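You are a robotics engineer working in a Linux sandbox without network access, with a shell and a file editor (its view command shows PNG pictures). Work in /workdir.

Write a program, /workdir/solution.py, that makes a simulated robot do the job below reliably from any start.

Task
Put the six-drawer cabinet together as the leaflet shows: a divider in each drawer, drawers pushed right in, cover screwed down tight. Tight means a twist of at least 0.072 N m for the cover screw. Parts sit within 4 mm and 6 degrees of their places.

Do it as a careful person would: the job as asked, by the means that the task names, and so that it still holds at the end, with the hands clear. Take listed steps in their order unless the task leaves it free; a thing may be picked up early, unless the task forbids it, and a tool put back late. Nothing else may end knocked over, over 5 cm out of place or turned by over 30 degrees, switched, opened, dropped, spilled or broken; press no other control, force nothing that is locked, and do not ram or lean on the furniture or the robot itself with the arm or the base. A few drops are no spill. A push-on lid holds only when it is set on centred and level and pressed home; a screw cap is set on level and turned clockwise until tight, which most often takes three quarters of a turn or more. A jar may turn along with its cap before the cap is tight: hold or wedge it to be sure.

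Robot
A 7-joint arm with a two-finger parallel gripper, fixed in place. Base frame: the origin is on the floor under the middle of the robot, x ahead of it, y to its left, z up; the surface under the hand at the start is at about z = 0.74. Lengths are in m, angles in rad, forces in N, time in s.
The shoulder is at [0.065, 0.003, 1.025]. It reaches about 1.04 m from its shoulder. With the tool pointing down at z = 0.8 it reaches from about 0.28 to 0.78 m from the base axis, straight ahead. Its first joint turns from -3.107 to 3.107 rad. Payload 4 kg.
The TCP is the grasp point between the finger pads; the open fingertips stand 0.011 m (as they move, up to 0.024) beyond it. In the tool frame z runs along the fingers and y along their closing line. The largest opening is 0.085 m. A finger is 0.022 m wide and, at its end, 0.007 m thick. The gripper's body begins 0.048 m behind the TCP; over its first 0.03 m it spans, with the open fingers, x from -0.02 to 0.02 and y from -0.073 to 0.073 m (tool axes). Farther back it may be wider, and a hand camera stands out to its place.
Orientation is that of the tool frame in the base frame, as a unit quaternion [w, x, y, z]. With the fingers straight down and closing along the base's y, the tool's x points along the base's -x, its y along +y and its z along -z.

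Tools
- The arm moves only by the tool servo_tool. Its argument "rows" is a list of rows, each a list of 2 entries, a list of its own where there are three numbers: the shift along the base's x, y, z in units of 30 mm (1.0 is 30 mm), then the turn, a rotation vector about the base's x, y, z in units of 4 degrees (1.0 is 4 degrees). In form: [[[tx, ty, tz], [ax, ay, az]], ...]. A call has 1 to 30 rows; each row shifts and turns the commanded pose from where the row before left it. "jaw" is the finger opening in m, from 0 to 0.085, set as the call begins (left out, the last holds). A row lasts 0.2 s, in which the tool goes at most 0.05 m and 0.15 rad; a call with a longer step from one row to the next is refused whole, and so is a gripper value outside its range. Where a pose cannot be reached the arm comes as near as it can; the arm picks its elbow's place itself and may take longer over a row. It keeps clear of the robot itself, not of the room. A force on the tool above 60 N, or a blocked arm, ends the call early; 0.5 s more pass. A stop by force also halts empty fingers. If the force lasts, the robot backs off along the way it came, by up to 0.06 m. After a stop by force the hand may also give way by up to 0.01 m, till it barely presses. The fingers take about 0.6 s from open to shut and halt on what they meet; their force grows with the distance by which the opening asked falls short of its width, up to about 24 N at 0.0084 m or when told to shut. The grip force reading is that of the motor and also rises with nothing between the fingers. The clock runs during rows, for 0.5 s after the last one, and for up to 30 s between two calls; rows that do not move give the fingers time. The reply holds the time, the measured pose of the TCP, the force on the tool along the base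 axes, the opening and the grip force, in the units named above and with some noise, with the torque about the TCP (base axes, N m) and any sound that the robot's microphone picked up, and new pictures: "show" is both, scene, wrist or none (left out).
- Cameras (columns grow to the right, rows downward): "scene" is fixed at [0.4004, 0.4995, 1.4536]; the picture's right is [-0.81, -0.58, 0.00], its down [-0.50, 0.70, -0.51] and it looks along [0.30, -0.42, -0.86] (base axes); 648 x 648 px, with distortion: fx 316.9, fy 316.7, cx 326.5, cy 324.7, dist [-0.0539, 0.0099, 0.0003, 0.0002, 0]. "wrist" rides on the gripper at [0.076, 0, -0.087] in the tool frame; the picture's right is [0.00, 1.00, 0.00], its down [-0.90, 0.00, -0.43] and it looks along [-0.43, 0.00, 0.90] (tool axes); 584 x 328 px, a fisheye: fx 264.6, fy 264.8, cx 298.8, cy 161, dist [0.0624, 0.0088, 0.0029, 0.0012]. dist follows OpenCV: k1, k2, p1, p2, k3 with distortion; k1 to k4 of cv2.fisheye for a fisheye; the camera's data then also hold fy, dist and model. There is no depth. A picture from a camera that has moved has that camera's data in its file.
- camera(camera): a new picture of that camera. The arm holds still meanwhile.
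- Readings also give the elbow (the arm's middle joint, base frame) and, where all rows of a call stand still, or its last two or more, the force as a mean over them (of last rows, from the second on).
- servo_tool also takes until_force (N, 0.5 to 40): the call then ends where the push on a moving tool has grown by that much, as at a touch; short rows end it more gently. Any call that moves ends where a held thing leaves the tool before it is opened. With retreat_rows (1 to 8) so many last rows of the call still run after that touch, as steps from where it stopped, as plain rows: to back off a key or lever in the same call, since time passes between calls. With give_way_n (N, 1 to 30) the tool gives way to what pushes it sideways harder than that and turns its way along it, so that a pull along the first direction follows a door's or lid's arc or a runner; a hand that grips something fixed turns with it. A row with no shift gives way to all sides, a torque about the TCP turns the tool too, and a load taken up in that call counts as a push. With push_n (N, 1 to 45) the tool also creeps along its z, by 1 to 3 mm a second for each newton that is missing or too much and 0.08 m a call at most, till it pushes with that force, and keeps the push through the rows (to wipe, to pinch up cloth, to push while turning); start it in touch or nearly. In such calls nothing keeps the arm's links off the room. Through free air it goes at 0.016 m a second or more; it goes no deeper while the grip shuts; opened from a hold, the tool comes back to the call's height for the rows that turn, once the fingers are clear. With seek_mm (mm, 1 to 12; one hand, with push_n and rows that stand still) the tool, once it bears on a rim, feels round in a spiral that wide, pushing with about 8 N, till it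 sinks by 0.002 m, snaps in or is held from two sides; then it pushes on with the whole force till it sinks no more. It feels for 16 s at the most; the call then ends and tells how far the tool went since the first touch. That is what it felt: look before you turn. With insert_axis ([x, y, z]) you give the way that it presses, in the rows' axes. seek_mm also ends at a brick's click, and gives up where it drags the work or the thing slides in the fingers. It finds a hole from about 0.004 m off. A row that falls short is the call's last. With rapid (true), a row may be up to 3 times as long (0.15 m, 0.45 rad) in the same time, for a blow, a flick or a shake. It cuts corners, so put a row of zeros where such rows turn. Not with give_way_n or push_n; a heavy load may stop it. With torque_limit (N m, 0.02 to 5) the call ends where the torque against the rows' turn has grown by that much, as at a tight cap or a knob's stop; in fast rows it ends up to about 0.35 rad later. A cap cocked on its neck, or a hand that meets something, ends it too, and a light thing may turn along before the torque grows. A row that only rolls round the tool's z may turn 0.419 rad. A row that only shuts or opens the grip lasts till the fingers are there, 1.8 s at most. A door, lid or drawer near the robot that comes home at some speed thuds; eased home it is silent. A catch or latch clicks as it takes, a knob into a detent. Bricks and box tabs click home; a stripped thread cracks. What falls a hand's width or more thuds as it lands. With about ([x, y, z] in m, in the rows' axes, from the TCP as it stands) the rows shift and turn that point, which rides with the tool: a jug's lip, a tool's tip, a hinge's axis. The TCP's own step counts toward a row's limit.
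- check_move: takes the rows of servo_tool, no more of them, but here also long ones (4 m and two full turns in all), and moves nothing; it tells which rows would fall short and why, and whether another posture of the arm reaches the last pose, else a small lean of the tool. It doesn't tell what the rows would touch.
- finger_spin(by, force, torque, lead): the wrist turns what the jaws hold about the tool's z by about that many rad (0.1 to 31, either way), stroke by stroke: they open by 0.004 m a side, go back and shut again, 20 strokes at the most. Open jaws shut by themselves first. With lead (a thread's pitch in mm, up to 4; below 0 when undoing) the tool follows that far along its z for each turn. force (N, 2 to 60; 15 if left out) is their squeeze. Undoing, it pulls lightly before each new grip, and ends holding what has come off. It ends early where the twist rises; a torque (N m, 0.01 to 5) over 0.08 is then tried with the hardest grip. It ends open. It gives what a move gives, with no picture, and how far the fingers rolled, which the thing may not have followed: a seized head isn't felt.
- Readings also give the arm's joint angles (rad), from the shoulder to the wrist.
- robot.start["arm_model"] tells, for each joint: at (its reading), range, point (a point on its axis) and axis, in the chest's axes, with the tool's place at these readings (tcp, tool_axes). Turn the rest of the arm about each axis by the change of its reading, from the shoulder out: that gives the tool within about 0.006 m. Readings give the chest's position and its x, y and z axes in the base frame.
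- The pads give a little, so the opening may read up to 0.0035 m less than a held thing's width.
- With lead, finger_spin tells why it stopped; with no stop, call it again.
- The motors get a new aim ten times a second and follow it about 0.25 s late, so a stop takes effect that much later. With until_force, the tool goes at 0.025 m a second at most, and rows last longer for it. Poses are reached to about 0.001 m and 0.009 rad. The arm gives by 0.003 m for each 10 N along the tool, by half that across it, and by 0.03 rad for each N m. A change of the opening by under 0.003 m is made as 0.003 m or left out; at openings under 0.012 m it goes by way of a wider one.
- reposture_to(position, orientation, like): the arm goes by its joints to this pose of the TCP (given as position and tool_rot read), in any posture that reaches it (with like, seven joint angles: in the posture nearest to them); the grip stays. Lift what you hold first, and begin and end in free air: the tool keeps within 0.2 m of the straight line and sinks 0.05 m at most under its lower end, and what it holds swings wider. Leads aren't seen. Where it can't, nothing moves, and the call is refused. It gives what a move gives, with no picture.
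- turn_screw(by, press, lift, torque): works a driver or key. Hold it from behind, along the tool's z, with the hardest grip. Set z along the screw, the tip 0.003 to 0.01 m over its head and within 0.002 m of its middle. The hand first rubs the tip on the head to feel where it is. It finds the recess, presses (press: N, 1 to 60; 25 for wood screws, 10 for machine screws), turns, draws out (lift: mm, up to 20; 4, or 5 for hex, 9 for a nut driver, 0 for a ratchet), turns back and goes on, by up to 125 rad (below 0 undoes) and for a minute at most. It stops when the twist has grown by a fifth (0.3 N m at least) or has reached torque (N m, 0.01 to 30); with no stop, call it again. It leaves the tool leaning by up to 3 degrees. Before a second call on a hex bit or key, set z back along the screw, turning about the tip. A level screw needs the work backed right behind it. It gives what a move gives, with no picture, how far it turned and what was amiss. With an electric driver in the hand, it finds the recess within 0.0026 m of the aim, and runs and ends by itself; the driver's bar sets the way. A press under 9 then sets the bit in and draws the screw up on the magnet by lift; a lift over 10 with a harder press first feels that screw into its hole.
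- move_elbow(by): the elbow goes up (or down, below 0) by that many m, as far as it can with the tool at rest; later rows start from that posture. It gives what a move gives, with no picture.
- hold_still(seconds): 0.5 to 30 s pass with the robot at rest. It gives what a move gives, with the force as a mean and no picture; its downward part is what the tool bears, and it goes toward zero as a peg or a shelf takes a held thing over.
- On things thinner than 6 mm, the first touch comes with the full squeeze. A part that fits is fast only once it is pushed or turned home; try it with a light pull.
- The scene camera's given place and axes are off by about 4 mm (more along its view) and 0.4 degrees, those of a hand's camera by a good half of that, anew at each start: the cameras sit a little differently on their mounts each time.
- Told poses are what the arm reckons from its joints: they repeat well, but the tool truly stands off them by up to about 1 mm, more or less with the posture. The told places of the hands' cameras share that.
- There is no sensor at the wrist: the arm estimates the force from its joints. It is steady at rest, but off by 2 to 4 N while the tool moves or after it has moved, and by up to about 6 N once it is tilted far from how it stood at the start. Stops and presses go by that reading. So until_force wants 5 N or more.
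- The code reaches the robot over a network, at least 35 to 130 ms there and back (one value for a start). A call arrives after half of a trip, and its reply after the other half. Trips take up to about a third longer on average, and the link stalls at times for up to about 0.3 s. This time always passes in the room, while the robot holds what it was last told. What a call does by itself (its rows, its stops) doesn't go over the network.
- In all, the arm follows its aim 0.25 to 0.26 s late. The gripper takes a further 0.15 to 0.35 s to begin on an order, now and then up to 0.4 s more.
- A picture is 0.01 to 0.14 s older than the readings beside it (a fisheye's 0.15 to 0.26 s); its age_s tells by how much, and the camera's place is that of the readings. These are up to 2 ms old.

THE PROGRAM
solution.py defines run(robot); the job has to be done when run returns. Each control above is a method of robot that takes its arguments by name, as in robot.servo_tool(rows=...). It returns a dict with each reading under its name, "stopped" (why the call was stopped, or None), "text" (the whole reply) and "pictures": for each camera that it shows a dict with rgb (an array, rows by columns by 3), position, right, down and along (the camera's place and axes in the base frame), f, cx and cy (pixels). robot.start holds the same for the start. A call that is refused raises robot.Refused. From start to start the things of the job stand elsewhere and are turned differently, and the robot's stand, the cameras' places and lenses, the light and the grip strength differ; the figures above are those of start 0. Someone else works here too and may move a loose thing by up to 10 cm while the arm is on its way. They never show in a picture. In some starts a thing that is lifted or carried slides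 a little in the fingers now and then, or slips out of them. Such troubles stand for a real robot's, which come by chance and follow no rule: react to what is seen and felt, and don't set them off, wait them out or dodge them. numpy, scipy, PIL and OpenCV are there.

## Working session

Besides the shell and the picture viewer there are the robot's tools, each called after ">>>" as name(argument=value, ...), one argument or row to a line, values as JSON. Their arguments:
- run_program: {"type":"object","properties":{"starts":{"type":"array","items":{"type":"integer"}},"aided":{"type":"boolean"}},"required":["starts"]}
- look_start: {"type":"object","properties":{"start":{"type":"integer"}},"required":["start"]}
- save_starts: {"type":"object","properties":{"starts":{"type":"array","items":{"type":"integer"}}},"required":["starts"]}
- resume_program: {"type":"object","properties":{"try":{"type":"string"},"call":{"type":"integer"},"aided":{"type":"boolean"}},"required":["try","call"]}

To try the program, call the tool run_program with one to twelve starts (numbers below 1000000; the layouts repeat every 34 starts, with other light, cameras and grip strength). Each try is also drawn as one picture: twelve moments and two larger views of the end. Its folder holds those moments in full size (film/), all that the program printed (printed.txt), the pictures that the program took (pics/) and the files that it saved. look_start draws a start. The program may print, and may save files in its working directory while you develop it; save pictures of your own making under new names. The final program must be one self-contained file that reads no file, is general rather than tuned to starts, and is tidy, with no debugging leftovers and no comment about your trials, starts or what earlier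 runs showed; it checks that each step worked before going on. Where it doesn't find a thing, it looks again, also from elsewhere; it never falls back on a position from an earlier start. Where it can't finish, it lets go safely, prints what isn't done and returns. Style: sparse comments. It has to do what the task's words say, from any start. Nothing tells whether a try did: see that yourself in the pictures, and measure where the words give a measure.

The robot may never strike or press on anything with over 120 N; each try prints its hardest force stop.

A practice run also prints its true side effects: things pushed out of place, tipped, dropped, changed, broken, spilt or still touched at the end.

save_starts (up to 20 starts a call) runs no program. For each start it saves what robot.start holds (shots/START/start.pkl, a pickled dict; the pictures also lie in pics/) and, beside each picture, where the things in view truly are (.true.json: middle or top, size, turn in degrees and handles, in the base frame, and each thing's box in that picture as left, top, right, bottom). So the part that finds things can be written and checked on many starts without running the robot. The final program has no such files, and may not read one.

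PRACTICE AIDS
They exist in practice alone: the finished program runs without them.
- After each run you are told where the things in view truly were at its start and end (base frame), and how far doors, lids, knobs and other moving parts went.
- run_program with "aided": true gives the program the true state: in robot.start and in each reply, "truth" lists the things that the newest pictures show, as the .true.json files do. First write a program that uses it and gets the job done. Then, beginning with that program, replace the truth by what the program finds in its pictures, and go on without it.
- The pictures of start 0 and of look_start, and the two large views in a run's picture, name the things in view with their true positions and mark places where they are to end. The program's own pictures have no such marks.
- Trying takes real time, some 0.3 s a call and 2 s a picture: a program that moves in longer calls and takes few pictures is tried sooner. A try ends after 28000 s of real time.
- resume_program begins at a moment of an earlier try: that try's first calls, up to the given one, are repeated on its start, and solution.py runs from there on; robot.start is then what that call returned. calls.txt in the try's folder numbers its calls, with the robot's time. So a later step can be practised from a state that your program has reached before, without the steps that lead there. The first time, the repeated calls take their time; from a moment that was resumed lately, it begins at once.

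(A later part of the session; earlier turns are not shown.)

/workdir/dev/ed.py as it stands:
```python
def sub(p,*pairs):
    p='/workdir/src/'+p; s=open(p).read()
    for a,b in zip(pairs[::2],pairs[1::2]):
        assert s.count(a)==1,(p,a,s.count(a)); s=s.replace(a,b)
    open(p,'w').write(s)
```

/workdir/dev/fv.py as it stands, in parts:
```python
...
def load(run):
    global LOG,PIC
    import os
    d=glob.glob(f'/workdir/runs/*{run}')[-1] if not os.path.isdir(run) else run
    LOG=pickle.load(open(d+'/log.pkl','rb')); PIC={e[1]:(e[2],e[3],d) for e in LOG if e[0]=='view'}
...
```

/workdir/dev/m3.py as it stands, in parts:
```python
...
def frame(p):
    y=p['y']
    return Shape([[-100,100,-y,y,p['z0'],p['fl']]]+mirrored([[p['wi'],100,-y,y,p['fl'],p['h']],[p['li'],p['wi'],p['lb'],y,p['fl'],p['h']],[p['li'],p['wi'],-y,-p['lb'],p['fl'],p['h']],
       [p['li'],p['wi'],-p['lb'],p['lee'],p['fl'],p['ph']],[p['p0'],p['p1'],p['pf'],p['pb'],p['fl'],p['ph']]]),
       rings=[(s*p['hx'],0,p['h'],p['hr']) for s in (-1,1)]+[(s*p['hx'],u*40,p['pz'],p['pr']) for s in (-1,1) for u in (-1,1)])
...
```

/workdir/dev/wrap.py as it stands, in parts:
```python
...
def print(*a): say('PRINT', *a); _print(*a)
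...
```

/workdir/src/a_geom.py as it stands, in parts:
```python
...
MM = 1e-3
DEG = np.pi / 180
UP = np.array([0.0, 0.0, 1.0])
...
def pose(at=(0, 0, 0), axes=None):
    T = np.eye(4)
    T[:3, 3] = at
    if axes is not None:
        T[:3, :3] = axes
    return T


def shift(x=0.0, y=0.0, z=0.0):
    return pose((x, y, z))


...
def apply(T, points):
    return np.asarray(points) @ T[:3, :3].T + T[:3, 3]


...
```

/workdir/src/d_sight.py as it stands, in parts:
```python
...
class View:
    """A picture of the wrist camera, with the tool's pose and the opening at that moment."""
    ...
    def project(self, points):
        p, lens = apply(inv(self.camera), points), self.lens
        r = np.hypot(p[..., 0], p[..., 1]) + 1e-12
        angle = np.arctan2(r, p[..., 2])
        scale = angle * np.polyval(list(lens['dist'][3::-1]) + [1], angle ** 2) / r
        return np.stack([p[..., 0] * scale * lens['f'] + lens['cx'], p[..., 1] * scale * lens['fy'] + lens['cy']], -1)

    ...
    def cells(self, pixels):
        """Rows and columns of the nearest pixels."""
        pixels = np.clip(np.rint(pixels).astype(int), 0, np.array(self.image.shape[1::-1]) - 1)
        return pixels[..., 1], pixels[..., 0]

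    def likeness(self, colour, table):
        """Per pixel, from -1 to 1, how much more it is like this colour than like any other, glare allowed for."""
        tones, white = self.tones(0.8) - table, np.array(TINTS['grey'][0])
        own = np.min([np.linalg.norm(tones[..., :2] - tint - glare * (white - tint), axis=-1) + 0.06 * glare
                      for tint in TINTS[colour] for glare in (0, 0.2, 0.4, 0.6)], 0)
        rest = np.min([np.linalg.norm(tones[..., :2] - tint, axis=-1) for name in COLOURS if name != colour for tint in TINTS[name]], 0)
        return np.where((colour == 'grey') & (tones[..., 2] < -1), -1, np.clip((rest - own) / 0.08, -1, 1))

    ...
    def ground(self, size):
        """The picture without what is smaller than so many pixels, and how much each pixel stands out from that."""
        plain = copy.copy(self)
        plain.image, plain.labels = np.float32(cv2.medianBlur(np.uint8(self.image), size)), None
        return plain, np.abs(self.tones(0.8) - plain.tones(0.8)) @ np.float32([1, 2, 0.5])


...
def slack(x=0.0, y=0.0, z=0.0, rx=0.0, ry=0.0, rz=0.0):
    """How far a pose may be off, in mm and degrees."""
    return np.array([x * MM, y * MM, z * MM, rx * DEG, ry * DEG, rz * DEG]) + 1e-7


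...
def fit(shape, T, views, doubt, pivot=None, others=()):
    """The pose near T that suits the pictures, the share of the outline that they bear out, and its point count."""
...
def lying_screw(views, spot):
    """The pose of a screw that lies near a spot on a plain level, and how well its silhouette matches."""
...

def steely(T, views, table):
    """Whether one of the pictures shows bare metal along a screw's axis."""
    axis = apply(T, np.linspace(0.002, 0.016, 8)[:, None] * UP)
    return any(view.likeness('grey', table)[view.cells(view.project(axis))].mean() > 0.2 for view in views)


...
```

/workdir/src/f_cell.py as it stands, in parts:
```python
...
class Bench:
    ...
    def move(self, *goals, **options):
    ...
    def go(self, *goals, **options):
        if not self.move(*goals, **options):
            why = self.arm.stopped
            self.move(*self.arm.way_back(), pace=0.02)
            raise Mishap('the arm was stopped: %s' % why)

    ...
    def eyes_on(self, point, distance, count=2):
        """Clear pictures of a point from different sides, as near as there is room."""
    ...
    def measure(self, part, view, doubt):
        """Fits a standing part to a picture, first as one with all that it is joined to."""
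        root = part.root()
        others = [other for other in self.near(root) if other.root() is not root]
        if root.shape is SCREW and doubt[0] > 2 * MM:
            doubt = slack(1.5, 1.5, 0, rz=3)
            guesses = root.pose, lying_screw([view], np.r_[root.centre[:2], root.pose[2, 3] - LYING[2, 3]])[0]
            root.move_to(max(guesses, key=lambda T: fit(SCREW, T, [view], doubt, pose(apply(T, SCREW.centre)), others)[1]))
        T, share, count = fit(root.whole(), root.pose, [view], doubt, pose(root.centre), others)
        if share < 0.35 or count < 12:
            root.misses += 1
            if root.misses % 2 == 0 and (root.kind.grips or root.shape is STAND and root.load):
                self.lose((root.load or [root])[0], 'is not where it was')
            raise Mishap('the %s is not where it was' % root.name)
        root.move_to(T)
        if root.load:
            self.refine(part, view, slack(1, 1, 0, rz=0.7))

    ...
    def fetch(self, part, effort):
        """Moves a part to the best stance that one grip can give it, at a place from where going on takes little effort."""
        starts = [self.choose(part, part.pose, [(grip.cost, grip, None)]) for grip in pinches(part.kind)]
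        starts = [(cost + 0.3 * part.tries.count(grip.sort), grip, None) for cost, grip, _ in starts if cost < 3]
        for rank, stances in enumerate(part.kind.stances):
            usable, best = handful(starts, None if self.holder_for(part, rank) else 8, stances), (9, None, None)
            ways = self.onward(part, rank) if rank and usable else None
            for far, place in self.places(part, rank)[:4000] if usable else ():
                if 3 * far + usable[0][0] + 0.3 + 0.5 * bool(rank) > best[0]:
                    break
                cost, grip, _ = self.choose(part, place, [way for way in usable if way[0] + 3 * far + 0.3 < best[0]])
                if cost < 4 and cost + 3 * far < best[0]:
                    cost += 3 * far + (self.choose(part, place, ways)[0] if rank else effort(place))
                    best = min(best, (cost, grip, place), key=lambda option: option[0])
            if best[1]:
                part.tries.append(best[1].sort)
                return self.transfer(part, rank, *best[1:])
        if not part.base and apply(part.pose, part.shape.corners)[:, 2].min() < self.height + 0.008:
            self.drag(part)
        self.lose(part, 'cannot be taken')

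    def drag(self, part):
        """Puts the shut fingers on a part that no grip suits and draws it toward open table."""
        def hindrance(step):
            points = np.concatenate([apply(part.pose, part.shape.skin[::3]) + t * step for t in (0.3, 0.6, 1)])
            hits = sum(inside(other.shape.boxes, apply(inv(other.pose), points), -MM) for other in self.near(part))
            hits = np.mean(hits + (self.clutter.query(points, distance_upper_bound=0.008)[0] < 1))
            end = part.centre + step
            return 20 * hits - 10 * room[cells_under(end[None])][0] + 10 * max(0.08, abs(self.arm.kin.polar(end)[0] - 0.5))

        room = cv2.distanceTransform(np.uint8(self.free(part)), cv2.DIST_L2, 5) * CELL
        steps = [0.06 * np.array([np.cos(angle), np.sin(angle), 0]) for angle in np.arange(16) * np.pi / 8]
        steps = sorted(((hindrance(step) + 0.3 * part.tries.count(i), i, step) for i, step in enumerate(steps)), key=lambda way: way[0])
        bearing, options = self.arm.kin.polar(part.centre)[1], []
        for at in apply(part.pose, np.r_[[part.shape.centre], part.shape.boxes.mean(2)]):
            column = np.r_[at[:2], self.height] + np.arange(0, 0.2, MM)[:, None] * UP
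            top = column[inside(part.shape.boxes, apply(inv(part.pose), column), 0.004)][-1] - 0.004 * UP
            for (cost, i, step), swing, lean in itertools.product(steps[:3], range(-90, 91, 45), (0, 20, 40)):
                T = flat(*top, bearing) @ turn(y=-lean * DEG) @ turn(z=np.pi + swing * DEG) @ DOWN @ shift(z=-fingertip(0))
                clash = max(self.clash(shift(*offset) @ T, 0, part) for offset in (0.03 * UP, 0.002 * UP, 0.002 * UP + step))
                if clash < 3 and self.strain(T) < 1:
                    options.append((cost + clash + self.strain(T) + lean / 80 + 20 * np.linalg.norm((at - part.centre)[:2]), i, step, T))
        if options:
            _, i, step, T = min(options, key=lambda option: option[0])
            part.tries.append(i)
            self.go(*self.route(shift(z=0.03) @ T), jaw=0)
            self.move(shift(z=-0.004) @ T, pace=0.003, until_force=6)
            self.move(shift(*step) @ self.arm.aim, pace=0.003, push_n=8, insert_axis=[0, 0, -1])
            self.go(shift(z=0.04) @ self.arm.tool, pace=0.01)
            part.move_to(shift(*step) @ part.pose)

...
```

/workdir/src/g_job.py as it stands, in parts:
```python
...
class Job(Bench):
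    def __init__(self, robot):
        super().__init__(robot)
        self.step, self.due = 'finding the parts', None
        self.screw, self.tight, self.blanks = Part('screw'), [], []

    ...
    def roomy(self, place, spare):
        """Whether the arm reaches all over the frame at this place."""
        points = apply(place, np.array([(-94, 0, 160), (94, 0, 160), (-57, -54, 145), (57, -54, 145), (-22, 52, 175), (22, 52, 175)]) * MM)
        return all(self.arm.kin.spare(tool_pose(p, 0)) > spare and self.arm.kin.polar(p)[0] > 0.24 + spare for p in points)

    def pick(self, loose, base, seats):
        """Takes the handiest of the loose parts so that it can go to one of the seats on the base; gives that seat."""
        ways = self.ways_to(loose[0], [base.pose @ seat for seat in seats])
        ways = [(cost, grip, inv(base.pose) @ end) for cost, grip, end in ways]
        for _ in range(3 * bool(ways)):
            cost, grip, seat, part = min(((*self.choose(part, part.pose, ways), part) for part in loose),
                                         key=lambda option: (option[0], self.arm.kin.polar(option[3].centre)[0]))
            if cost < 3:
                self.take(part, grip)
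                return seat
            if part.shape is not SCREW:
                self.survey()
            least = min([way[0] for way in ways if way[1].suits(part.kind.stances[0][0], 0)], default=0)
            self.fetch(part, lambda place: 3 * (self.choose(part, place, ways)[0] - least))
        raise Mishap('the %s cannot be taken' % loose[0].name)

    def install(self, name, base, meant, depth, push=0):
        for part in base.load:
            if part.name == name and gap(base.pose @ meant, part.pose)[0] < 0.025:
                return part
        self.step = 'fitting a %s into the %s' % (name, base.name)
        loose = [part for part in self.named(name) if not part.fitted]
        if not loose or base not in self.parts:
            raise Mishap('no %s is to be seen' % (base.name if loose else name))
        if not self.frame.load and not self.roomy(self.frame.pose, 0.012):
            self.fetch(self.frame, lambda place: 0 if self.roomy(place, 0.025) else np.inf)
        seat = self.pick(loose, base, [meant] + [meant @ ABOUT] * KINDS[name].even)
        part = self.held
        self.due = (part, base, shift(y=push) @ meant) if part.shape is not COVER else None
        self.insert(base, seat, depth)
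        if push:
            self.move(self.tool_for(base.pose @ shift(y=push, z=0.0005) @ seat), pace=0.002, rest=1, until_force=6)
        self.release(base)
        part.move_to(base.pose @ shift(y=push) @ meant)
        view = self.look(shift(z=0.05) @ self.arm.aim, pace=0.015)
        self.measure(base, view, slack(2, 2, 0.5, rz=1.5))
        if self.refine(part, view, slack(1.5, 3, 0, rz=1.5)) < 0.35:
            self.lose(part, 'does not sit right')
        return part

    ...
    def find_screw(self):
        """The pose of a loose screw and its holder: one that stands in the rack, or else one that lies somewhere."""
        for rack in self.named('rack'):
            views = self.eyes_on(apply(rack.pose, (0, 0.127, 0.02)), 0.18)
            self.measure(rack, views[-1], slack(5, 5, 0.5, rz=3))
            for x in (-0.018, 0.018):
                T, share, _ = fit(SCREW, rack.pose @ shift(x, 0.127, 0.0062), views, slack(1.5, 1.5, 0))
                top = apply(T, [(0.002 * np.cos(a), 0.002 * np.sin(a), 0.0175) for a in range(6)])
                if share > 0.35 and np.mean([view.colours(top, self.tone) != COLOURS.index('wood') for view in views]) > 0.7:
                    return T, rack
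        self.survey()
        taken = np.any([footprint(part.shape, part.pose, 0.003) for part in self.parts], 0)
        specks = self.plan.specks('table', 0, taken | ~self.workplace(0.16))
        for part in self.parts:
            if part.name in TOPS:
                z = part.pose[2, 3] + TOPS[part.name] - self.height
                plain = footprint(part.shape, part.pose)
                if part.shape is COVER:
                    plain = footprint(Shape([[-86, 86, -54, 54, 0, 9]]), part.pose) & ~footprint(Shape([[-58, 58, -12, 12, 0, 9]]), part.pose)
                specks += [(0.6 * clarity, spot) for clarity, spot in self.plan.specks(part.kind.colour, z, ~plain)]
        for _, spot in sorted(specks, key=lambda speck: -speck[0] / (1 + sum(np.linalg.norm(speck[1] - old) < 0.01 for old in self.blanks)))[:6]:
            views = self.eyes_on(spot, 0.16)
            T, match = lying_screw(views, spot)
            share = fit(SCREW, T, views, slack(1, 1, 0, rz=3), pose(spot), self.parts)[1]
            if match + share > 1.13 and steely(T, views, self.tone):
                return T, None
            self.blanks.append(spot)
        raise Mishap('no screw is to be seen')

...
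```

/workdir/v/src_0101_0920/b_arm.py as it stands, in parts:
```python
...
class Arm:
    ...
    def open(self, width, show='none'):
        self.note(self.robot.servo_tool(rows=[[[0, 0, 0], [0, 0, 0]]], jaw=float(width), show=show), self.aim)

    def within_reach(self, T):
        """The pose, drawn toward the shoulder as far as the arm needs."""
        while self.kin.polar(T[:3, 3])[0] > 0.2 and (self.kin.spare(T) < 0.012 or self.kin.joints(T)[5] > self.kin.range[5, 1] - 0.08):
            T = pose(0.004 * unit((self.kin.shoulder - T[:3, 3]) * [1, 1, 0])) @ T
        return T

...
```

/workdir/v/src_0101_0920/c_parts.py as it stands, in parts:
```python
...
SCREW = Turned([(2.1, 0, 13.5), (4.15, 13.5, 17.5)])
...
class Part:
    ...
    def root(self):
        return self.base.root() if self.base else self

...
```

```bash
cd /workdir; cp -r src v/src_0101_1310; cat > /tmp/e.py <<'EOF'
exec(open('/workdir/dev/ed.py').read())
sub('d_sight.py', '''def steely(T, views, table):
    """Whether one of the pictures shows bare metal along a screw's axis."""
    axis = apply(T, np.linspace(0.002, 0.016, 8)[:, None] * UP)
    return any(view.likeness('grey', table)[view.cells(view.project(axis))].mean() > 0.2 for view in views)
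''', '''def screw_near(views, spot, table, parts):
    """The pose of a screw that lies or stands near a spot on a plain level; None if the pictures show something else."""
    T, match = lying_screw(views, spot)
    share = fit(SCREW, T, views, slack(1, 1, 0, rz=3), pose(spot), parts)[1]
    standing, borne, _ = fit(SCREW, shift(*apply(T, SCREW.centre)[:2], spot[2]), views, slack(7, 7, 0), pose(spot), parts)
    if borne > share + 0.1:
        T, share = standing, borne
    metal, beside = [], []
    for view in views:
        steel = view.likeness('grey', table)
        metal.append(steel[view.cells(view.project(apply(T, np.linspace(0.002, 0.016, 8)[:, None] * UP)))].mean())
        angles = np.arange(120) * 3 * DEG
        rings = apply(T, SCREW.centre) + np.arange(15, 28, 3)[:, None, None] * MM * (np.c_[np.cos(angles), np.sin(angles)] @ view.camera[:3, :2].T)
        beside.append(np.median(((steel > 0) & (view.ground(41)[1] > 0.12))[view.cells(view.project(rings))].sum(1)))
    # Metal that goes on beyond a screw's length may be the shaft of a tool.
    return T if max(metal) > 0.2 and match + share > (1.13 if min(beside) < 2 else 1.28) else None
''')
sub('g_job.py', '''            views = self.eyes_on(spot, 0.16)
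            T, match = lying_screw(views, spot)
            share = fit(SCREW, T, views, slack(1, 1, 0, rz=3), pose(spot), self.parts)[1]
            if match + share > 1.13 and steely(T, views, self.tone):
                return T, None
''', '''            T = screw_near(self.eyes_on(spot, 0.16), spot, self.tone, self.parts)
            if T is not None:
                return T, None
''', '''lambda place: 0 if self.roomy(place, 0.025) else np.inf)''', '''lambda place: 0 if self.roomy(place, 0.025) else 1 if self.roomy(place, 0.015) else np.inf)''')
sub('f_cell.py', '''        if root.shape is SCREW and doubt[0] > 2 * MM:''', '''        if root.shape is SCREW and root.pose[2, 2] < 0.5 and doubt[0] > 2 * MM:''',
 '''        if not part.base and apply(part.pose, part.shape.corners)[:, 2].min() < self.height + 0.008:''',
 '''        if part.kind.grips and not part.base and apply(part.pose, part.shape.corners)[:, 2].min() < self.height + 0.008:''',
 '''            self.go(shift(z=0.04) @ self.arm.tool, pace=0.01)''', '''            self.move(self.arm.within_reach(shift(z=0.04) @ self.arm.tool), pace=0.01)''')
EOF
python /tmp/e.py; ./build.sh final; cat > /tmp/c2.py <<'EOF'
exec(open('/workdir/dev/off.py').read())
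C=pickle.load(open('v/cands.pkl','rb')); out=[]
def mk(d):
    v=View.__new__(View); v.__dict__.update(d); v.image=np.float32(v.image); return v
for n,(run,c,spot,tone,vs) in enumerate(C):
    T=screw_near([mk(d) for d in vs],spot,tone,[])
    if T is not None: out.append('%d%s'%(n,'U' if T[2,2]>0.5 else ''))
print(*out)
EOF
python /tmp/c2.py; head -5 dev/lv.py
```

```text
1985 solution.py
0 3 4 5 6 8 9 11 12 13 16 19 25 26 27 29 30 31 33 34 36 42 43 46 47 48 50 51 53 54 55 56 61U 64U 69 71 72 85 86 87 88 89 90 91
# lv.py run scale half idx...  overlay of logged locate() results
exec(open('/workdir/dev/fv.py').read())
FAR=[]
def largs(i):
    _,call,name,vs,spot,h,tone,parts,r=LOG[i][:9]; FAR[:]=[view(*v) for v in (LOG[i][9] if len(LOG[i])>9 else [])]
```

```bash
cd /workdir; cat > /tmp/e.py <<'EOF'
exec(open('/workdir/dev/ed.py').read())
sub('g_job.py', '''        if not self.frame.load and not self.roomy(self.frame.pose, 0.012):
            self.fetch(self.frame, lambda place: 0 if self.roomy(place, 0.025) else 1 if self.roomy(place, 0.015) else np.inf)
''', '''        self.bring_frame()
''', '''    def pick(self, loose, base, seats):''', '''    def bring_frame(self):
        """Moves the empty frame nearer if the arm would not reach all over it."""
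        if self.hauls < 3 and not self.frame.load and not self.roomy(self.frame.pose, 0.012):
            self.hauls += 1
            self.fetch(self.frame, lambda place: 0 if self.roomy(place, 0.025) else 1 if self.roomy(place, 0.015) else np.inf)

    def pick(self, loose, base, seats):''', '''        self.step, self.due = 'finding the parts', None
''', '''        self.step, self.due, self.hauls = 'finding the parts', None, 0
''')
EOF
python /tmp/e.py; V=0 ./build.sh dev; cat dev/r.sh
```

```text
2141 solution.py
#!/bin/bash
# compact report
for d in "$@"; do for r in /workdir/runs/$d; do echo "== $(basename $r)"; python - $r <<'P'
import sys,re
L=open(sys.argv[1]+'/log.txt').read().split('\n'); out=[]; taps=0; infeel=0
for l in L:
    t=l[11:].strip(); c=l[:4].strip()
    if t.startswith('feel_in'): infeel=1; taps=0
    if infeel and t.startswith('touch'): taps+=1; continue
    if infeel and (t.startswith('release') or 'MISHAP' in t): infeel=0; out.append('taps%d'%taps)
    if t.startswith('head'): out.append('h'+t[5:])
    elif 'finger_spin' in t: out.append('s'+re.search(r'rolled: (\S+?)\|',t+'|').group(1)[:4]+('!' if 'twist' in t or 'hard' in t else ''))
    elif t.startswith('touch'): out.append('T%s:%s'%(c,t.split('z')[-1][:-2]))
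    elif t.startswith('take'): out.append('['+t[5:8]+']')
    elif t.startswith('MISHAP'): out.append('\n %s !! %s'%(c,t[10:90]))
    elif t.startswith('!'): out.append('\n %s %s'%(c,t[:75]))
    elif t.startswith(('transfer','lay_down','put_back','push_in','REFUSED','drag')): out.append('<%s %s>'%(c,t[:50]))
    elif t.startswith('LOCATE'): out.append('\n %s %s'%(c,re.sub(r'spot.*?\] ','',t)[:-3]))
    elif t.startswith('lying') and 'lying' not in (out or [''])[-1][:0]: out.append('ly'+t.split()[-1])
    elif t.startswith(('END','PRINT','cpu','RESULT')): out.append('\n %s %s'%(l[:10],t[:400]))
print(' '.join(out))
P
done; done
```

>>> run_program(
  starts=[22,32,25,26,27,28],
  aided=true,
)

```text
start 22: the program ran to its end; ended at 2207 s after 680 calls; force stops 0; side effects: none; picture: runs/038_start22/film.png
truly, at the start (base frame, m): cabinet frame middle [0.74, -0.074, 0.786], turned 8.0 degrees; cabinet back panel middle [0.591, -0.315, 0.78], turned -107.0 degrees; cabinet shelf middle [0.803, -0.272, 0.758], turned -109.0 degrees; blue plastic drawer middle [0.562, 0.219, 0.756], turned -86.0 degrees; white divider middle [0.537, 0.105, 0.758], turned -80.0 degrees; blue plastic drawer middle [0.552, 0.408, 0.756], turned -123.0 degrees; white divider middle [0.57, 0.111, 0.758], turned -80.0 degrees; blue plastic drawer middle [0.69, 0.297, 0.756], turned -96.0 degrees; white divider middle [0.603, 0.117, 0.758], turned -80.0 degrees; yellow plastic drawer middle [0.559, 0.301, 0.756], turned -90.0 degrees; white divider middle [0.637, 0.123, 0.758], turned -80.0 degrees; yellow plastic drawer middle [0.719, 0.218, 0.756], turned -90.0 degrees; white divider middle [0.67, 0.129, 0.758], turned -80.0 degrees; yellow plastic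 drawer middle [0.691, 0.445, 0.756], turned -13.0 degrees; white divider middle [0.704, 0.135, 0.758], turned -80.0 degrees; cabinet cover middle [0.545, -0.078, 0.762], turned 89.0 degrees
truly, at the end (base frame, m): cabinet frame middle [0.688, -0.038, 0.786], turned 98.0 degrees; cabinet back panel middle [0.637, -0.045, 0.791], turned -82.0 degrees; cabinet cover middle [0.688, -0.037, 0.848], turned 98.0 degrees; cover screw middle [0.675, 0.055, 0.827], turned 150.0 degrees; cover screw middle [0.702, -0.131, 0.827], turned -127.0 degrees; slotted divider block middle [0.64, 0.123, 0.747], turned -80.0 degrees
The cabinet is assembled.

start 32: the program ran to its end; ended at 2003 s after 607 calls; force stops 0; side effects: none; picture: runs/038_start32/film.png
truly, at the start (base frame, m): cabinet frame middle [0.413, 0.055, 0.786], turned -173.0 degrees; cabinet back panel middle [0.508, -0.255, 0.78], turned -89.0 degrees; cabinet shelf middle [0.601, -0.189, 0.758], turned -89.0 degrees; blue plastic drawer middle [0.424, 0.278, 0.756], turned -85.0 degrees; white divider middle [0.359, 0.174, 0.758], turned -85.0 degrees; blue plastic drawer middle [0.412, 0.46, 0.756], turned -107.0 degrees; white divider middle [0.393, 0.177, 0.758], turned -85.0 degrees; blue plastic drawer middle [0.587, 0.348, 0.756], turned -88.0 degrees; white divider middle [0.427, 0.18, 0.758], turned -85.0 degrees; yellow plastic drawer middle [0.437, 0.359, 0.756], turned -93.0 degrees; white divider middle [0.461, 0.183, 0.758], turned -85.0 degrees; yellow plastic drawer middle [0.56, 0.267, 0.756], turned -91.0 degrees; white divider middle [0.495, 0.186, 0.758], turned -85.0 degrees; yellow plastic drawer middle [0.643, 0.509, 0.756], turned -61.0 degrees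; white divider middle [0.529, 0.189, 0.758], turned -85.0 degrees; cabinet cover middle [0.384, -0.157, 0.762], turned -78.0 degrees
truly, at the end (base frame, m): cabinet frame middle [0.412, 0.056, 0.786], turned -174.0 degrees; cabinet shelf middle [0.412, 0.058, 0.808], turned 6.0 degrees; blue plastic drawer middle [0.468, 0.069, 0.772], turned -174.0 degrees; blue plastic drawer middle [0.355, 0.057, 0.772], turned -174.0 degrees; blue plastic drawer middle [0.411, 0.063, 0.772], turned -173.0 degrees; yellow plastic drawer middle [0.468, 0.069, 0.81], turned -174.0 degrees; yellow plastic drawer middle [0.412, 0.063, 0.81], turned -174.0 degrees; yellow plastic drawer middle [0.355, 0.057, 0.81], turned -174.0 degrees; cabinet cover middle [0.412, 0.056, 0.848], turned 6.0 degrees; slotted divider block middle [0.465, 0.183, 0.747], turned -85.0 degrees; leaflet middle [0.828, 0.053, 0.873], turned -80.0 degrees; slotted panel block middle [0.508, -0.255, 0.75], turned -89.0 degrees
The cabinet is assembled.

start 25: the program ran to its end; ended at 2184 s after 760 calls; force stops 0; side effects: none; picture: runs/038_start25/film.png
truly, at the start (base frame, m): cabinet frame middle [0.487, 0.081, 0.786], turned -162.0 degrees; cabinet back panel middle [0.547, -0.179, 0.78], turned -89.0 degrees; cabinet shelf middle [0.643, -0.199, 0.758], turned -90.0 degrees; blue plastic drawer middle [0.466, 0.319, 0.756], turned -86.0 degrees; white divider middle [0.394, 0.238, 0.758], turned -89.0 degrees; blue plastic drawer middle [0.482, 0.524, 0.756], turned -88.0 degrees; white divider middle [0.428, 0.239, 0.758], turned -89.0 degrees; blue plastic drawer middle [0.661, 0.407, 0.756], turned -105.0 degrees; white divider middle [0.462, 0.24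, 0.758], turned -89.0 degrees; yellow plastic drawer middle [0.468, 0.417, 0.756], turned -78.0 degrees; white divider middle [0.496, 0.24, 0.758], turned -89.0 degrees; yellow plastic drawer middle [0.623, 0.325, 0.756], turned -90.0 degrees; white divider middle [0.53, 0.241, 0.758], turned -89.0 degrees; yellow plastic drawer middle [0.646, 0.513, 0.756], turned 93.0 degrees; white divider middle [0.564, 0.242, 0.758], turned -89.0 degrees; cabinet cover middle [0.428, -0.191, 0.762], turned -98.0 degrees
truly, at the end (base frame, m): cabinet frame middle [0.487, 0.08, 0.786], turned -163.0 degrees; cabinet back panel middle [0.501, 0.03, 0.791], turned 17.0 degrees; cabinet shelf middle [0.486, 0.083, 0.808], turned -163.0 degrees; blue plastic drawer middle [0.485, 0.087, 0.772], turned -163.0 degrees; blue plastic drawer middle [0.539, 0.104, 0.772], turned -163.0 degrees; blue plastic drawer middle [0.431, 0.071, 0.772], turned -163.0 degrees; yellow plastic drawer middle [0.539, 0.104, 0.81], turned -163.0 degrees; yellow plastic drawer middle [0.485, 0.088, 0.81], turned -163.0 degrees; yellow plastic drawer middle [0.43, 0.069, 0.81], turned -163.0 degrees; cabinet cover middle [0.486, 0.08, 0.848], turned 17.0 degrees; cover screw middle [0.576, 0.108, 0.827], turned 26.0 degrees; slotted panel block middle [0.548, -0.18, 0.75], turned -89.0 degrees; slotted divider block middle [0.498, 0.24, 0.747], turned -89.0 degrees; leaflet middle [0.876, 0.064, 0.873], turned -83.0 degrees
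The cabinet is assembled.

start 26: the program ran to its end; ended at 1668 s after 577 calls; force stops 0; side effects: none; picture: runs/038_start26/film.png
truly, at the start (base frame, m): cabinet frame middle [0.529, 0.065, 0.786], turned 87.0 degrees; cabinet back panel middle [0.496, -0.214, 0.78], turned -91.0 degrees; cabinet shelf middle [0.613, -0.207, 0.758], turned -105.0 degrees; blue plastic drawer middle [0.421, 0.321, 0.756], turned -94.0 degrees; white divider middle [0.369, 0.223, 0.758], turned -86.0 degrees; blue plastic drawer middle [0.416, 0.568, 0.756], turned 10.0 degrees; white divider middle [0.402, 0.226, 0.758], turned -86.0 degrees; blue plastic drawer middle [0.589, 0.391, 0.756], turned -90.0 degrees; white divider middle [0.436, 0.228, 0.758], turned -86.0 degrees; yellow plastic drawer middle [0.394, 0.43, 0.756], turned -94.0 degrees; white divider middle [0.47, 0.231, 0.758], turned -86.0 degrees; yellow plastic drawer middle [0.569, 0.318, 0.756], turned -90.0 degrees; white divider middle [0.504, 0.233, 0.758], turned -86.0 degrees; yellow plastic drawer middle [0.544, 0.504, 0.756], turned -73.0 degrees; white divider middle [0.538, 0.235, 0.758], turned -86.0 degrees; cabinet cover middle [0.381, -0.164, 0.762], turned -82.0 degrees
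truly, at the end (base frame, m): cabinet frame middle [0.529, 0.065, 0.786], turned 87.0 degrees; cabinet back panel middle [0.477, 0.068, 0.791], turned 87.0 degrees; yellow plastic drawer middle [0.54, 0.122, 0.81], turned 87.0 degrees; cabinet cover middle [0.529, 0.066, 0.848], turned 87.0 degrees; cover screw middle [0.533, 0.159, 0.827], turned -146.0 degrees; leaflet middle [0.807, -0.035, 0.873], turned -92.0 degrees; slotted panel block middle [0.497, -0.214, 0.75], turned -91.0 degrees; slotted divider block middle [0.473, 0.231, 0.747], turned -86.0 degrees
The cabinet is assembled.

start 27: the program ran to its end; ended at 1965 s after 633 calls; force stops 0; side effects: none; picture: runs/038_start27/film.png
truly, at the start (base frame, m): cabinet frame middle [0.506, 0.016, 0.786], turned 30.0 degrees; cabinet back panel middle [0.479, -0.243, 0.78], turned -91.0 degrees; cabinet shelf middle [0.616, -0.262, 0.758], turned -100.0 degrees; blue plastic drawer middle [0.42, 0.281, 0.756], turned -91.0 degrees; white divider middle [0.387, 0.191, 0.758], turned -96.0 degrees; blue plastic drawer middle [0.455, 0.473, 0.756], turned 123.0 degrees; white divider middle [0.421, 0.188, 0.758], turned -96.0 degrees; blue plastic drawer middle [0.588, 0.343, 0.756], turned 93.0 degrees; white divider middle [0.455, 0.185, 0.758], turned -96.0 degrees; yellow plastic drawer middle [0.369, 0.368, 0.756], turned -80.0 degrees; white divider middle [0.488, 0.181, 0.758], turned -96.0 degrees; yellow plastic drawer middle [0.58, 0.268, 0.756], turned -89.0 degrees; white divider middle [0.522, 0.178, 0.758], turned -96.0 degrees; yellow plastic drawer middle [0.602, 0.498, 0.756], turned 138.0 degrees; white divider middle [0.556, 0.175, 0.758], turned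 -96.0 degrees; cabinet cover middle [0.375, -0.227, 0.762], turned -86.0 degrees
truly, at the end (base frame, m): cabinet frame middle [0.506, 0.016, 0.786], turned 30.0 degrees; cabinet back panel middle [0.481, 0.061, 0.791], turned 30.0 degrees; yellow plastic drawer middle [0.511, 0.009, 0.81], turned 30.0 degrees; yellow plastic drawer middle [0.461, -0.019, 0.81], turned 31.0 degrees; yellow plastic drawer middle [0.56, 0.037, 0.81], turned 30.0 degrees; cabinet cover middle [0.507, 0.015, 0.848], turned 30.0 degrees; cover screw middle [0.588, 0.063, 0.827], turned -119.0 degrees; slotted divider block middle [0.491, 0.181, 0.747], turned -96.0 degrees; slotted panel block middle [0.48, -0.244, 0.75], turned -92.0 degrees; leaflet middle [0.857, -0.091, 0.873], turned -90.0 degrees
The cabinet is assembled.

start 28: the program ran to its end; ended at 2019 s after 616 calls; force stops 0; side effects: none; picture: runs/038_start28/film.png
truly, at the start (base frame, m): cabinet frame middle [0.515, 0.094, 0.786], turned -1.0 degrees; cabinet back panel middle [0.514, -0.115, 0.78], turned -96.0 degrees; cabinet shelf middle [0.636, -0.118, 0.758], turned 106.0 degrees; blue plastic drawer middle [0.427, 0.311, 0.756], turned -78.0 degrees; white divider middle [0.345, 0.212, 0.758], turned -90.0 degrees; blue plastic drawer middle [0.477, 0.537, 0.756], turned 143.0 degrees; white divider middle [0.379, 0.212, 0.758], turned -90.0 degrees; blue plastic drawer middle [0.581, 0.415, 0.756], turned -89.0 degrees; white divider middle [0.413, 0.212, 0.758], turned -90.0 degrees; yellow plastic drawer middle [0.406, 0.406, 0.756], turned -81.0 degrees; white divider middle [0.447, 0.212, 0.758], turned -90.0 degrees; yellow plastic drawer middle [0.662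, 0.269, 0.756], turned -85.0 degrees; white divider middle [0.481, 0.212, 0.758], turned -90.0 degrees; yellow plastic drawer middle [0.669, 0.532, 0.756], turned -155.0 degrees; white divider middle [0.515, 0.212, 0.758], turned -90.0 degrees; cabinet cover middle [0.381, -0.128, 0.762], turned 93.0 degrees
truly, at the end (base frame, m): cabinet frame middle [0.515, 0.093, 0.786], turned 0.0 degrees; cabinet shelf middle [0.515, 0.091, 0.808], turned 180.0 degrees; blue plastic drawer middle [0.459, 0.087, 0.772], turned 0.0 degrees; blue plastic drawer middle [0.573, 0.086, 0.772], turned 0.0 degrees; blue plastic drawer middle [0.515, 0.086, 0.772], turned 0.0 degrees; yellow plastic drawer middle [0.515, 0.087, 0.81], turned 0.0 degrees; yellow plastic drawer middle [0.458, 0.087, 0.81], turned 0.0 degrees; yellow plastic drawer middle [0.572, 0.086, 0.81], turned 0.0 degrees; cabinet cover middle [0.515, 0.093, 0.848], turned 180.0 degrees; cover screw middle [0.609, 0.093, 0.827], turned -175.0 degrees; slotted panel block middle [0.514, -0.115, 0.75], turned -96.0 degrees; slotted divider block middle [0.45, 0.212, 0.747], turned -90.0 degrees; green screwdriver middle [0.48, -0.315, 0.755], turned -14.0 degrees
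The cabinet is assembled.
```

```bash
cd /workdir; dev/r.sh '038*'
```

```text
== 038_start22
<15 transfer frame 0 w60 c0.30 (0, 255, 1)> [fra] [bac] T42:137 
 45 !! insert the back panel has slid in the fingers <45 put_back> [bac] [blu] [blu] [blu] [div] [div] [div] 
 173 ! servo_tool z76 stopped in row 5: the held thing left the tool; the comman 
 173 !! take the divider has slipped out 
 191 LOCATE 593 divider at [906.0, 96.7, 750.7] up [-0.06, 0.59, 0.81] merit 0.42 
 197 LOCATE 610 divider at [602.9, 115.6, 758.3] up [0.01, 0.01, 1.0] merit 0.62 [div] [she] T224:117 [yel] [yel] <288 transfer yellow drawer 0 w3 c0.09 (6, 165, 1)> [yel] [yel] [div] [div] [div] [cov] T387:138 T393:141 T402:143 T414:143 [scr] taps2 h8.3 s14.6 h6.4 s14.4 h4.8 s14.4 h3.5 s6.99 h3.6 s6.99 ly0.83 <540 transfer screw 0 w17 c0.55 (2, 165, 1)> [scr] ly0.84 
 549 ! servo_tool z28 stopped in row 1: the held thing left the tool; the comman 
 550 !! take the screw is not taken ly0.85 <581 transfer screw 0 w17 c0.55 (1, 165, 1)> [scr] ly0.88 ly0.9 <594 transfer screw 0 w8 c0.24 (0, 180, 1)> [scr] ly0.87 ly0.87 [scr] ly0.85 taps1 h7.8 s14.4 h6.1 s14.6 h4.1 s14.6 h3.0 s6.99 h3.1 s6.99 
  680  2207 PRINT The cabinet is assembled. 
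  680  2207 cpu 147 MB 414
== 038_start25
[bac] T37:101 T49:100 T57:101 T69:100 T84:100 T95:100 
 97 !! insert the back panel does not go in <97 put_back> T108:89 
 109 ! servo_tool z88  the tool went since the first touch: [0.0016, 0.0008, -0. T112:103 
 124 ! servo_tool z65 stopped in row 3: it sank and bears again, or is held from [bac] T158:157 T166:157 T173:157 [blu] [blu] [blu] 
 227 !! take the blue drawer is not taken 
 246 LOCATE 713 blue drawer at [731.5, 413.6, 754.8] up [0.01, 0.0, 1.0] merit 0.61 <258 transfer blue drawer 0 w52 c0.12 (0, 300, 0)> [blu] [blu] [div] [div] [div] T328:57 [she] [yel] [yel] <399 transfer yellow drawer 0 w3 c0.09 (5, 165, 1)> [yel] [yel] 
 417 ! servo_tool z158 stopped in row 9: the held thing left the tool; the comma 
 417 !! insert the yellow drawer has slipped out 
 432 LOCATE 1308 yellow drawer at [554.5, 340.2, 754.0] up [0.0, 0.01, 1.0] merit 0.71 [yel] [div] [div] [div] 
 482 !! insert the divider has slid in the fingers <482 put_back> [div] [cov] ly0.74 <548 transfer screw 0 w17 c0.54 (1, 165, 0)> [scr] ly0.73 ly0.83 <563 transfer screw 0 w8 c0.33 (0, 150, 0)> [scr] ly0.75 ly0.76 [scr] ly0.81 taps1 h8.2 s14.9 h4.5 s14.9 h1.9 s6.99 h3.4 s6.99 ly0.69 ly0.73 <673 transfer screw 0 w8 c0.24 (0, 180, 0)> [scr] ly0.69 ly0.83 [scr] ly0.84 taps1 h8.3 s14.9 h6.4 s14.9 h4.4 s14.9 h3.3 s6.99 h3.4 s6.99 
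  760  2184 PRINT The cabinet is assembled. 
  760  2184 cpu 121 MB 423
== 038_start26
[bac] [blu] [blu] [blu] [div] [div] T133:57 [div] [she] [yel] [yel] [yel] [div] [div] T257:94 [div] <278 push_in yellow drawer> [cov] [scr] taps2 h8.0 s14.9 h6.2 s14.9 h4.2 s14.9 h3.3 s6.99 h3.2 s6.99 ly0.7 <416 transfer screw 0 w17 c0.47 (2, 180, 0)> [scr] ly0.89 ly0.82 <429 transfer screw 0 w8 c0.24 (0, 180, 0)> [scr] ly0.77 ly0.81 [scr] ly0.83 taps9 h8.1 s14.9 h6.3 s14.9 h4.5 s12.1! h3.2 s6.99 
  577  1668 PRINT The cabinet is assembled. 
  577  1668 cpu 58 MB 276
== 038_start27
[bac] [blu] 
 43 !! take the blue drawer is not taken 
 59 LOCATE 178 blue drawer at [523.8, 382.6, 755.0] up [0.0, 0.0, 1.0] merit 0.71 [blu] [blu] [blu] [div] [div] [div] [she] T171:82 [yel] [yel] <225 transfer yellow drawer 0 w52 c0.09 (0, 255, 1)> [yel] [yel] [div] T267:94 [div] T284:94 [div] [cov] [scr] taps2 h11.5 s0.0 
 378 !! tighten the fingers have missed the screw h7.1 s14.9 h5.8 s14.9 h4.6 s14.9 h3.0 s6.99 h3.0 s6.99 ly0.83 <475 transfer screw 0 w17 c0.68 (2, 135, 1)> [scr] ly0.88 ly0.8 <495 transfer screw 0 w8 c0.24 (0, 180, 1)> [scr] ly0.82 ly0.84 [scr] ly0.82 taps3 h6.9 s14.8 h6.2 s14.9 h4.6 s14.9 h3.1 s6.05 
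 594 !! tighten the fingers have missed the screw h3.2 s6.99 h3.5 s6.99 
  633  1965 PRINT The cabinet is assembled. 
  633  1965 cpu 106 MB 407
== 038_start28
[bac] [blu] [blu] <78 transfer blue drawer 0 w52 c0.09 (0, 270, 1)> [blu] [blu] [div] 
 110 ! servo_tool z72 stopped in row 5: the held thing left the tool; the comman 
 110 !! take the divider has slipped out 
 127 ! servo_tool z219  out of reach, approached as far as the arm can: row 7 (r 
 128 !! hunt the arm was stopped: it fell short 
 147 LOCATE 453 divider at [427.1, 681.9, 742.0] up [-0.02, 0.98, 0.18] merit 0.45 
 152 LOCATE 468 divider at [412.6, 213.3, 757.4] up [-0.0, 0.04, 1.0] merit 0.80 [div] [div] [div] 
 185 ! servo_tool z76 stopped in row 5: the held thing left the tool; the comman 
 185 !! take the divider has slipped out 
 201 LOCATE 635 divider at [480.5, 213.4, 757.8] up [-0.0, -0.0, 1.0] merit 0.64 [div] [she] [yel] T246:127 [yel] <290 transfer yellow drawer 0 w3 c0.12 (6, 210, 0)> [yel] T299:45 [yel] [div] T331:94 [div] [div] [cov] [scr] taps1 h8.1 s14.8 h6.0 s14.8 h4.2 s14.8 h3.1 s6.99 h3.2 s6.99 ly0.7 ly0.8 <493 transfer screw 0 w17 c0.51 (2, 180, 0)> [scr] ly0.74 ly0.81 <507 transfer screw 0 w8 c0.24 (0, 195, 1)> [scr] ly0.8 ly0.83 [scr] ly0.84 taps1 h8.0 s14.9 h6.2 s14.9 h4.2 s14.9 h3.3 s6.99 h3.3 s3.92! 
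  616  2019 PRINT The cabinet is assembled. 
  616  2019 cpu 121 MB 413
== 038_start32
[bac] [blu] [blu] [blu] [div] [div] [div] [she] [yel] [yel] <213 transfer yellow drawer 0 w52 c0.10 (0, 285, 0)> [yel] [yel] [div] [div] T266:95 [div] [cov] ly0.79 <325 transfer screw 0 w8 c0.26 (0, 210, 1)> [scr] ly0.82 ly0.76 <339 transfer screw 0 w8 c0.24 (0, 195, 1)> [scr] ly0.85 ly0.83 [scr] ly0.82 taps1 h6.3 s14.9 h6.2 s14.9 h4.0 s14.9 h3.1 s6.99 h3.2 s0.47 
 435 !! tighten the fingers have missed the screw h3.2 s6.99 h3.3 s6.99 ly0.62 ly0.84 <493 transfer screw 0 w17 c0.59 (2, 150, 0)> [scr] ly0.71 ly0.72 <507 transfer screw 0 w8 c0.24 (0, 180, 1)> [scr] ly0.84 ly0.81 [scr] ly0.81 taps1 h8.0 s14.9 h6.2 s14.9 h3.9 s14.9 h3.1 s6.99 h3.1 s3.75! 
  607  2003 PRINT The cabinet is assembled. 
  607  2003 cpu 80 MB 293
```

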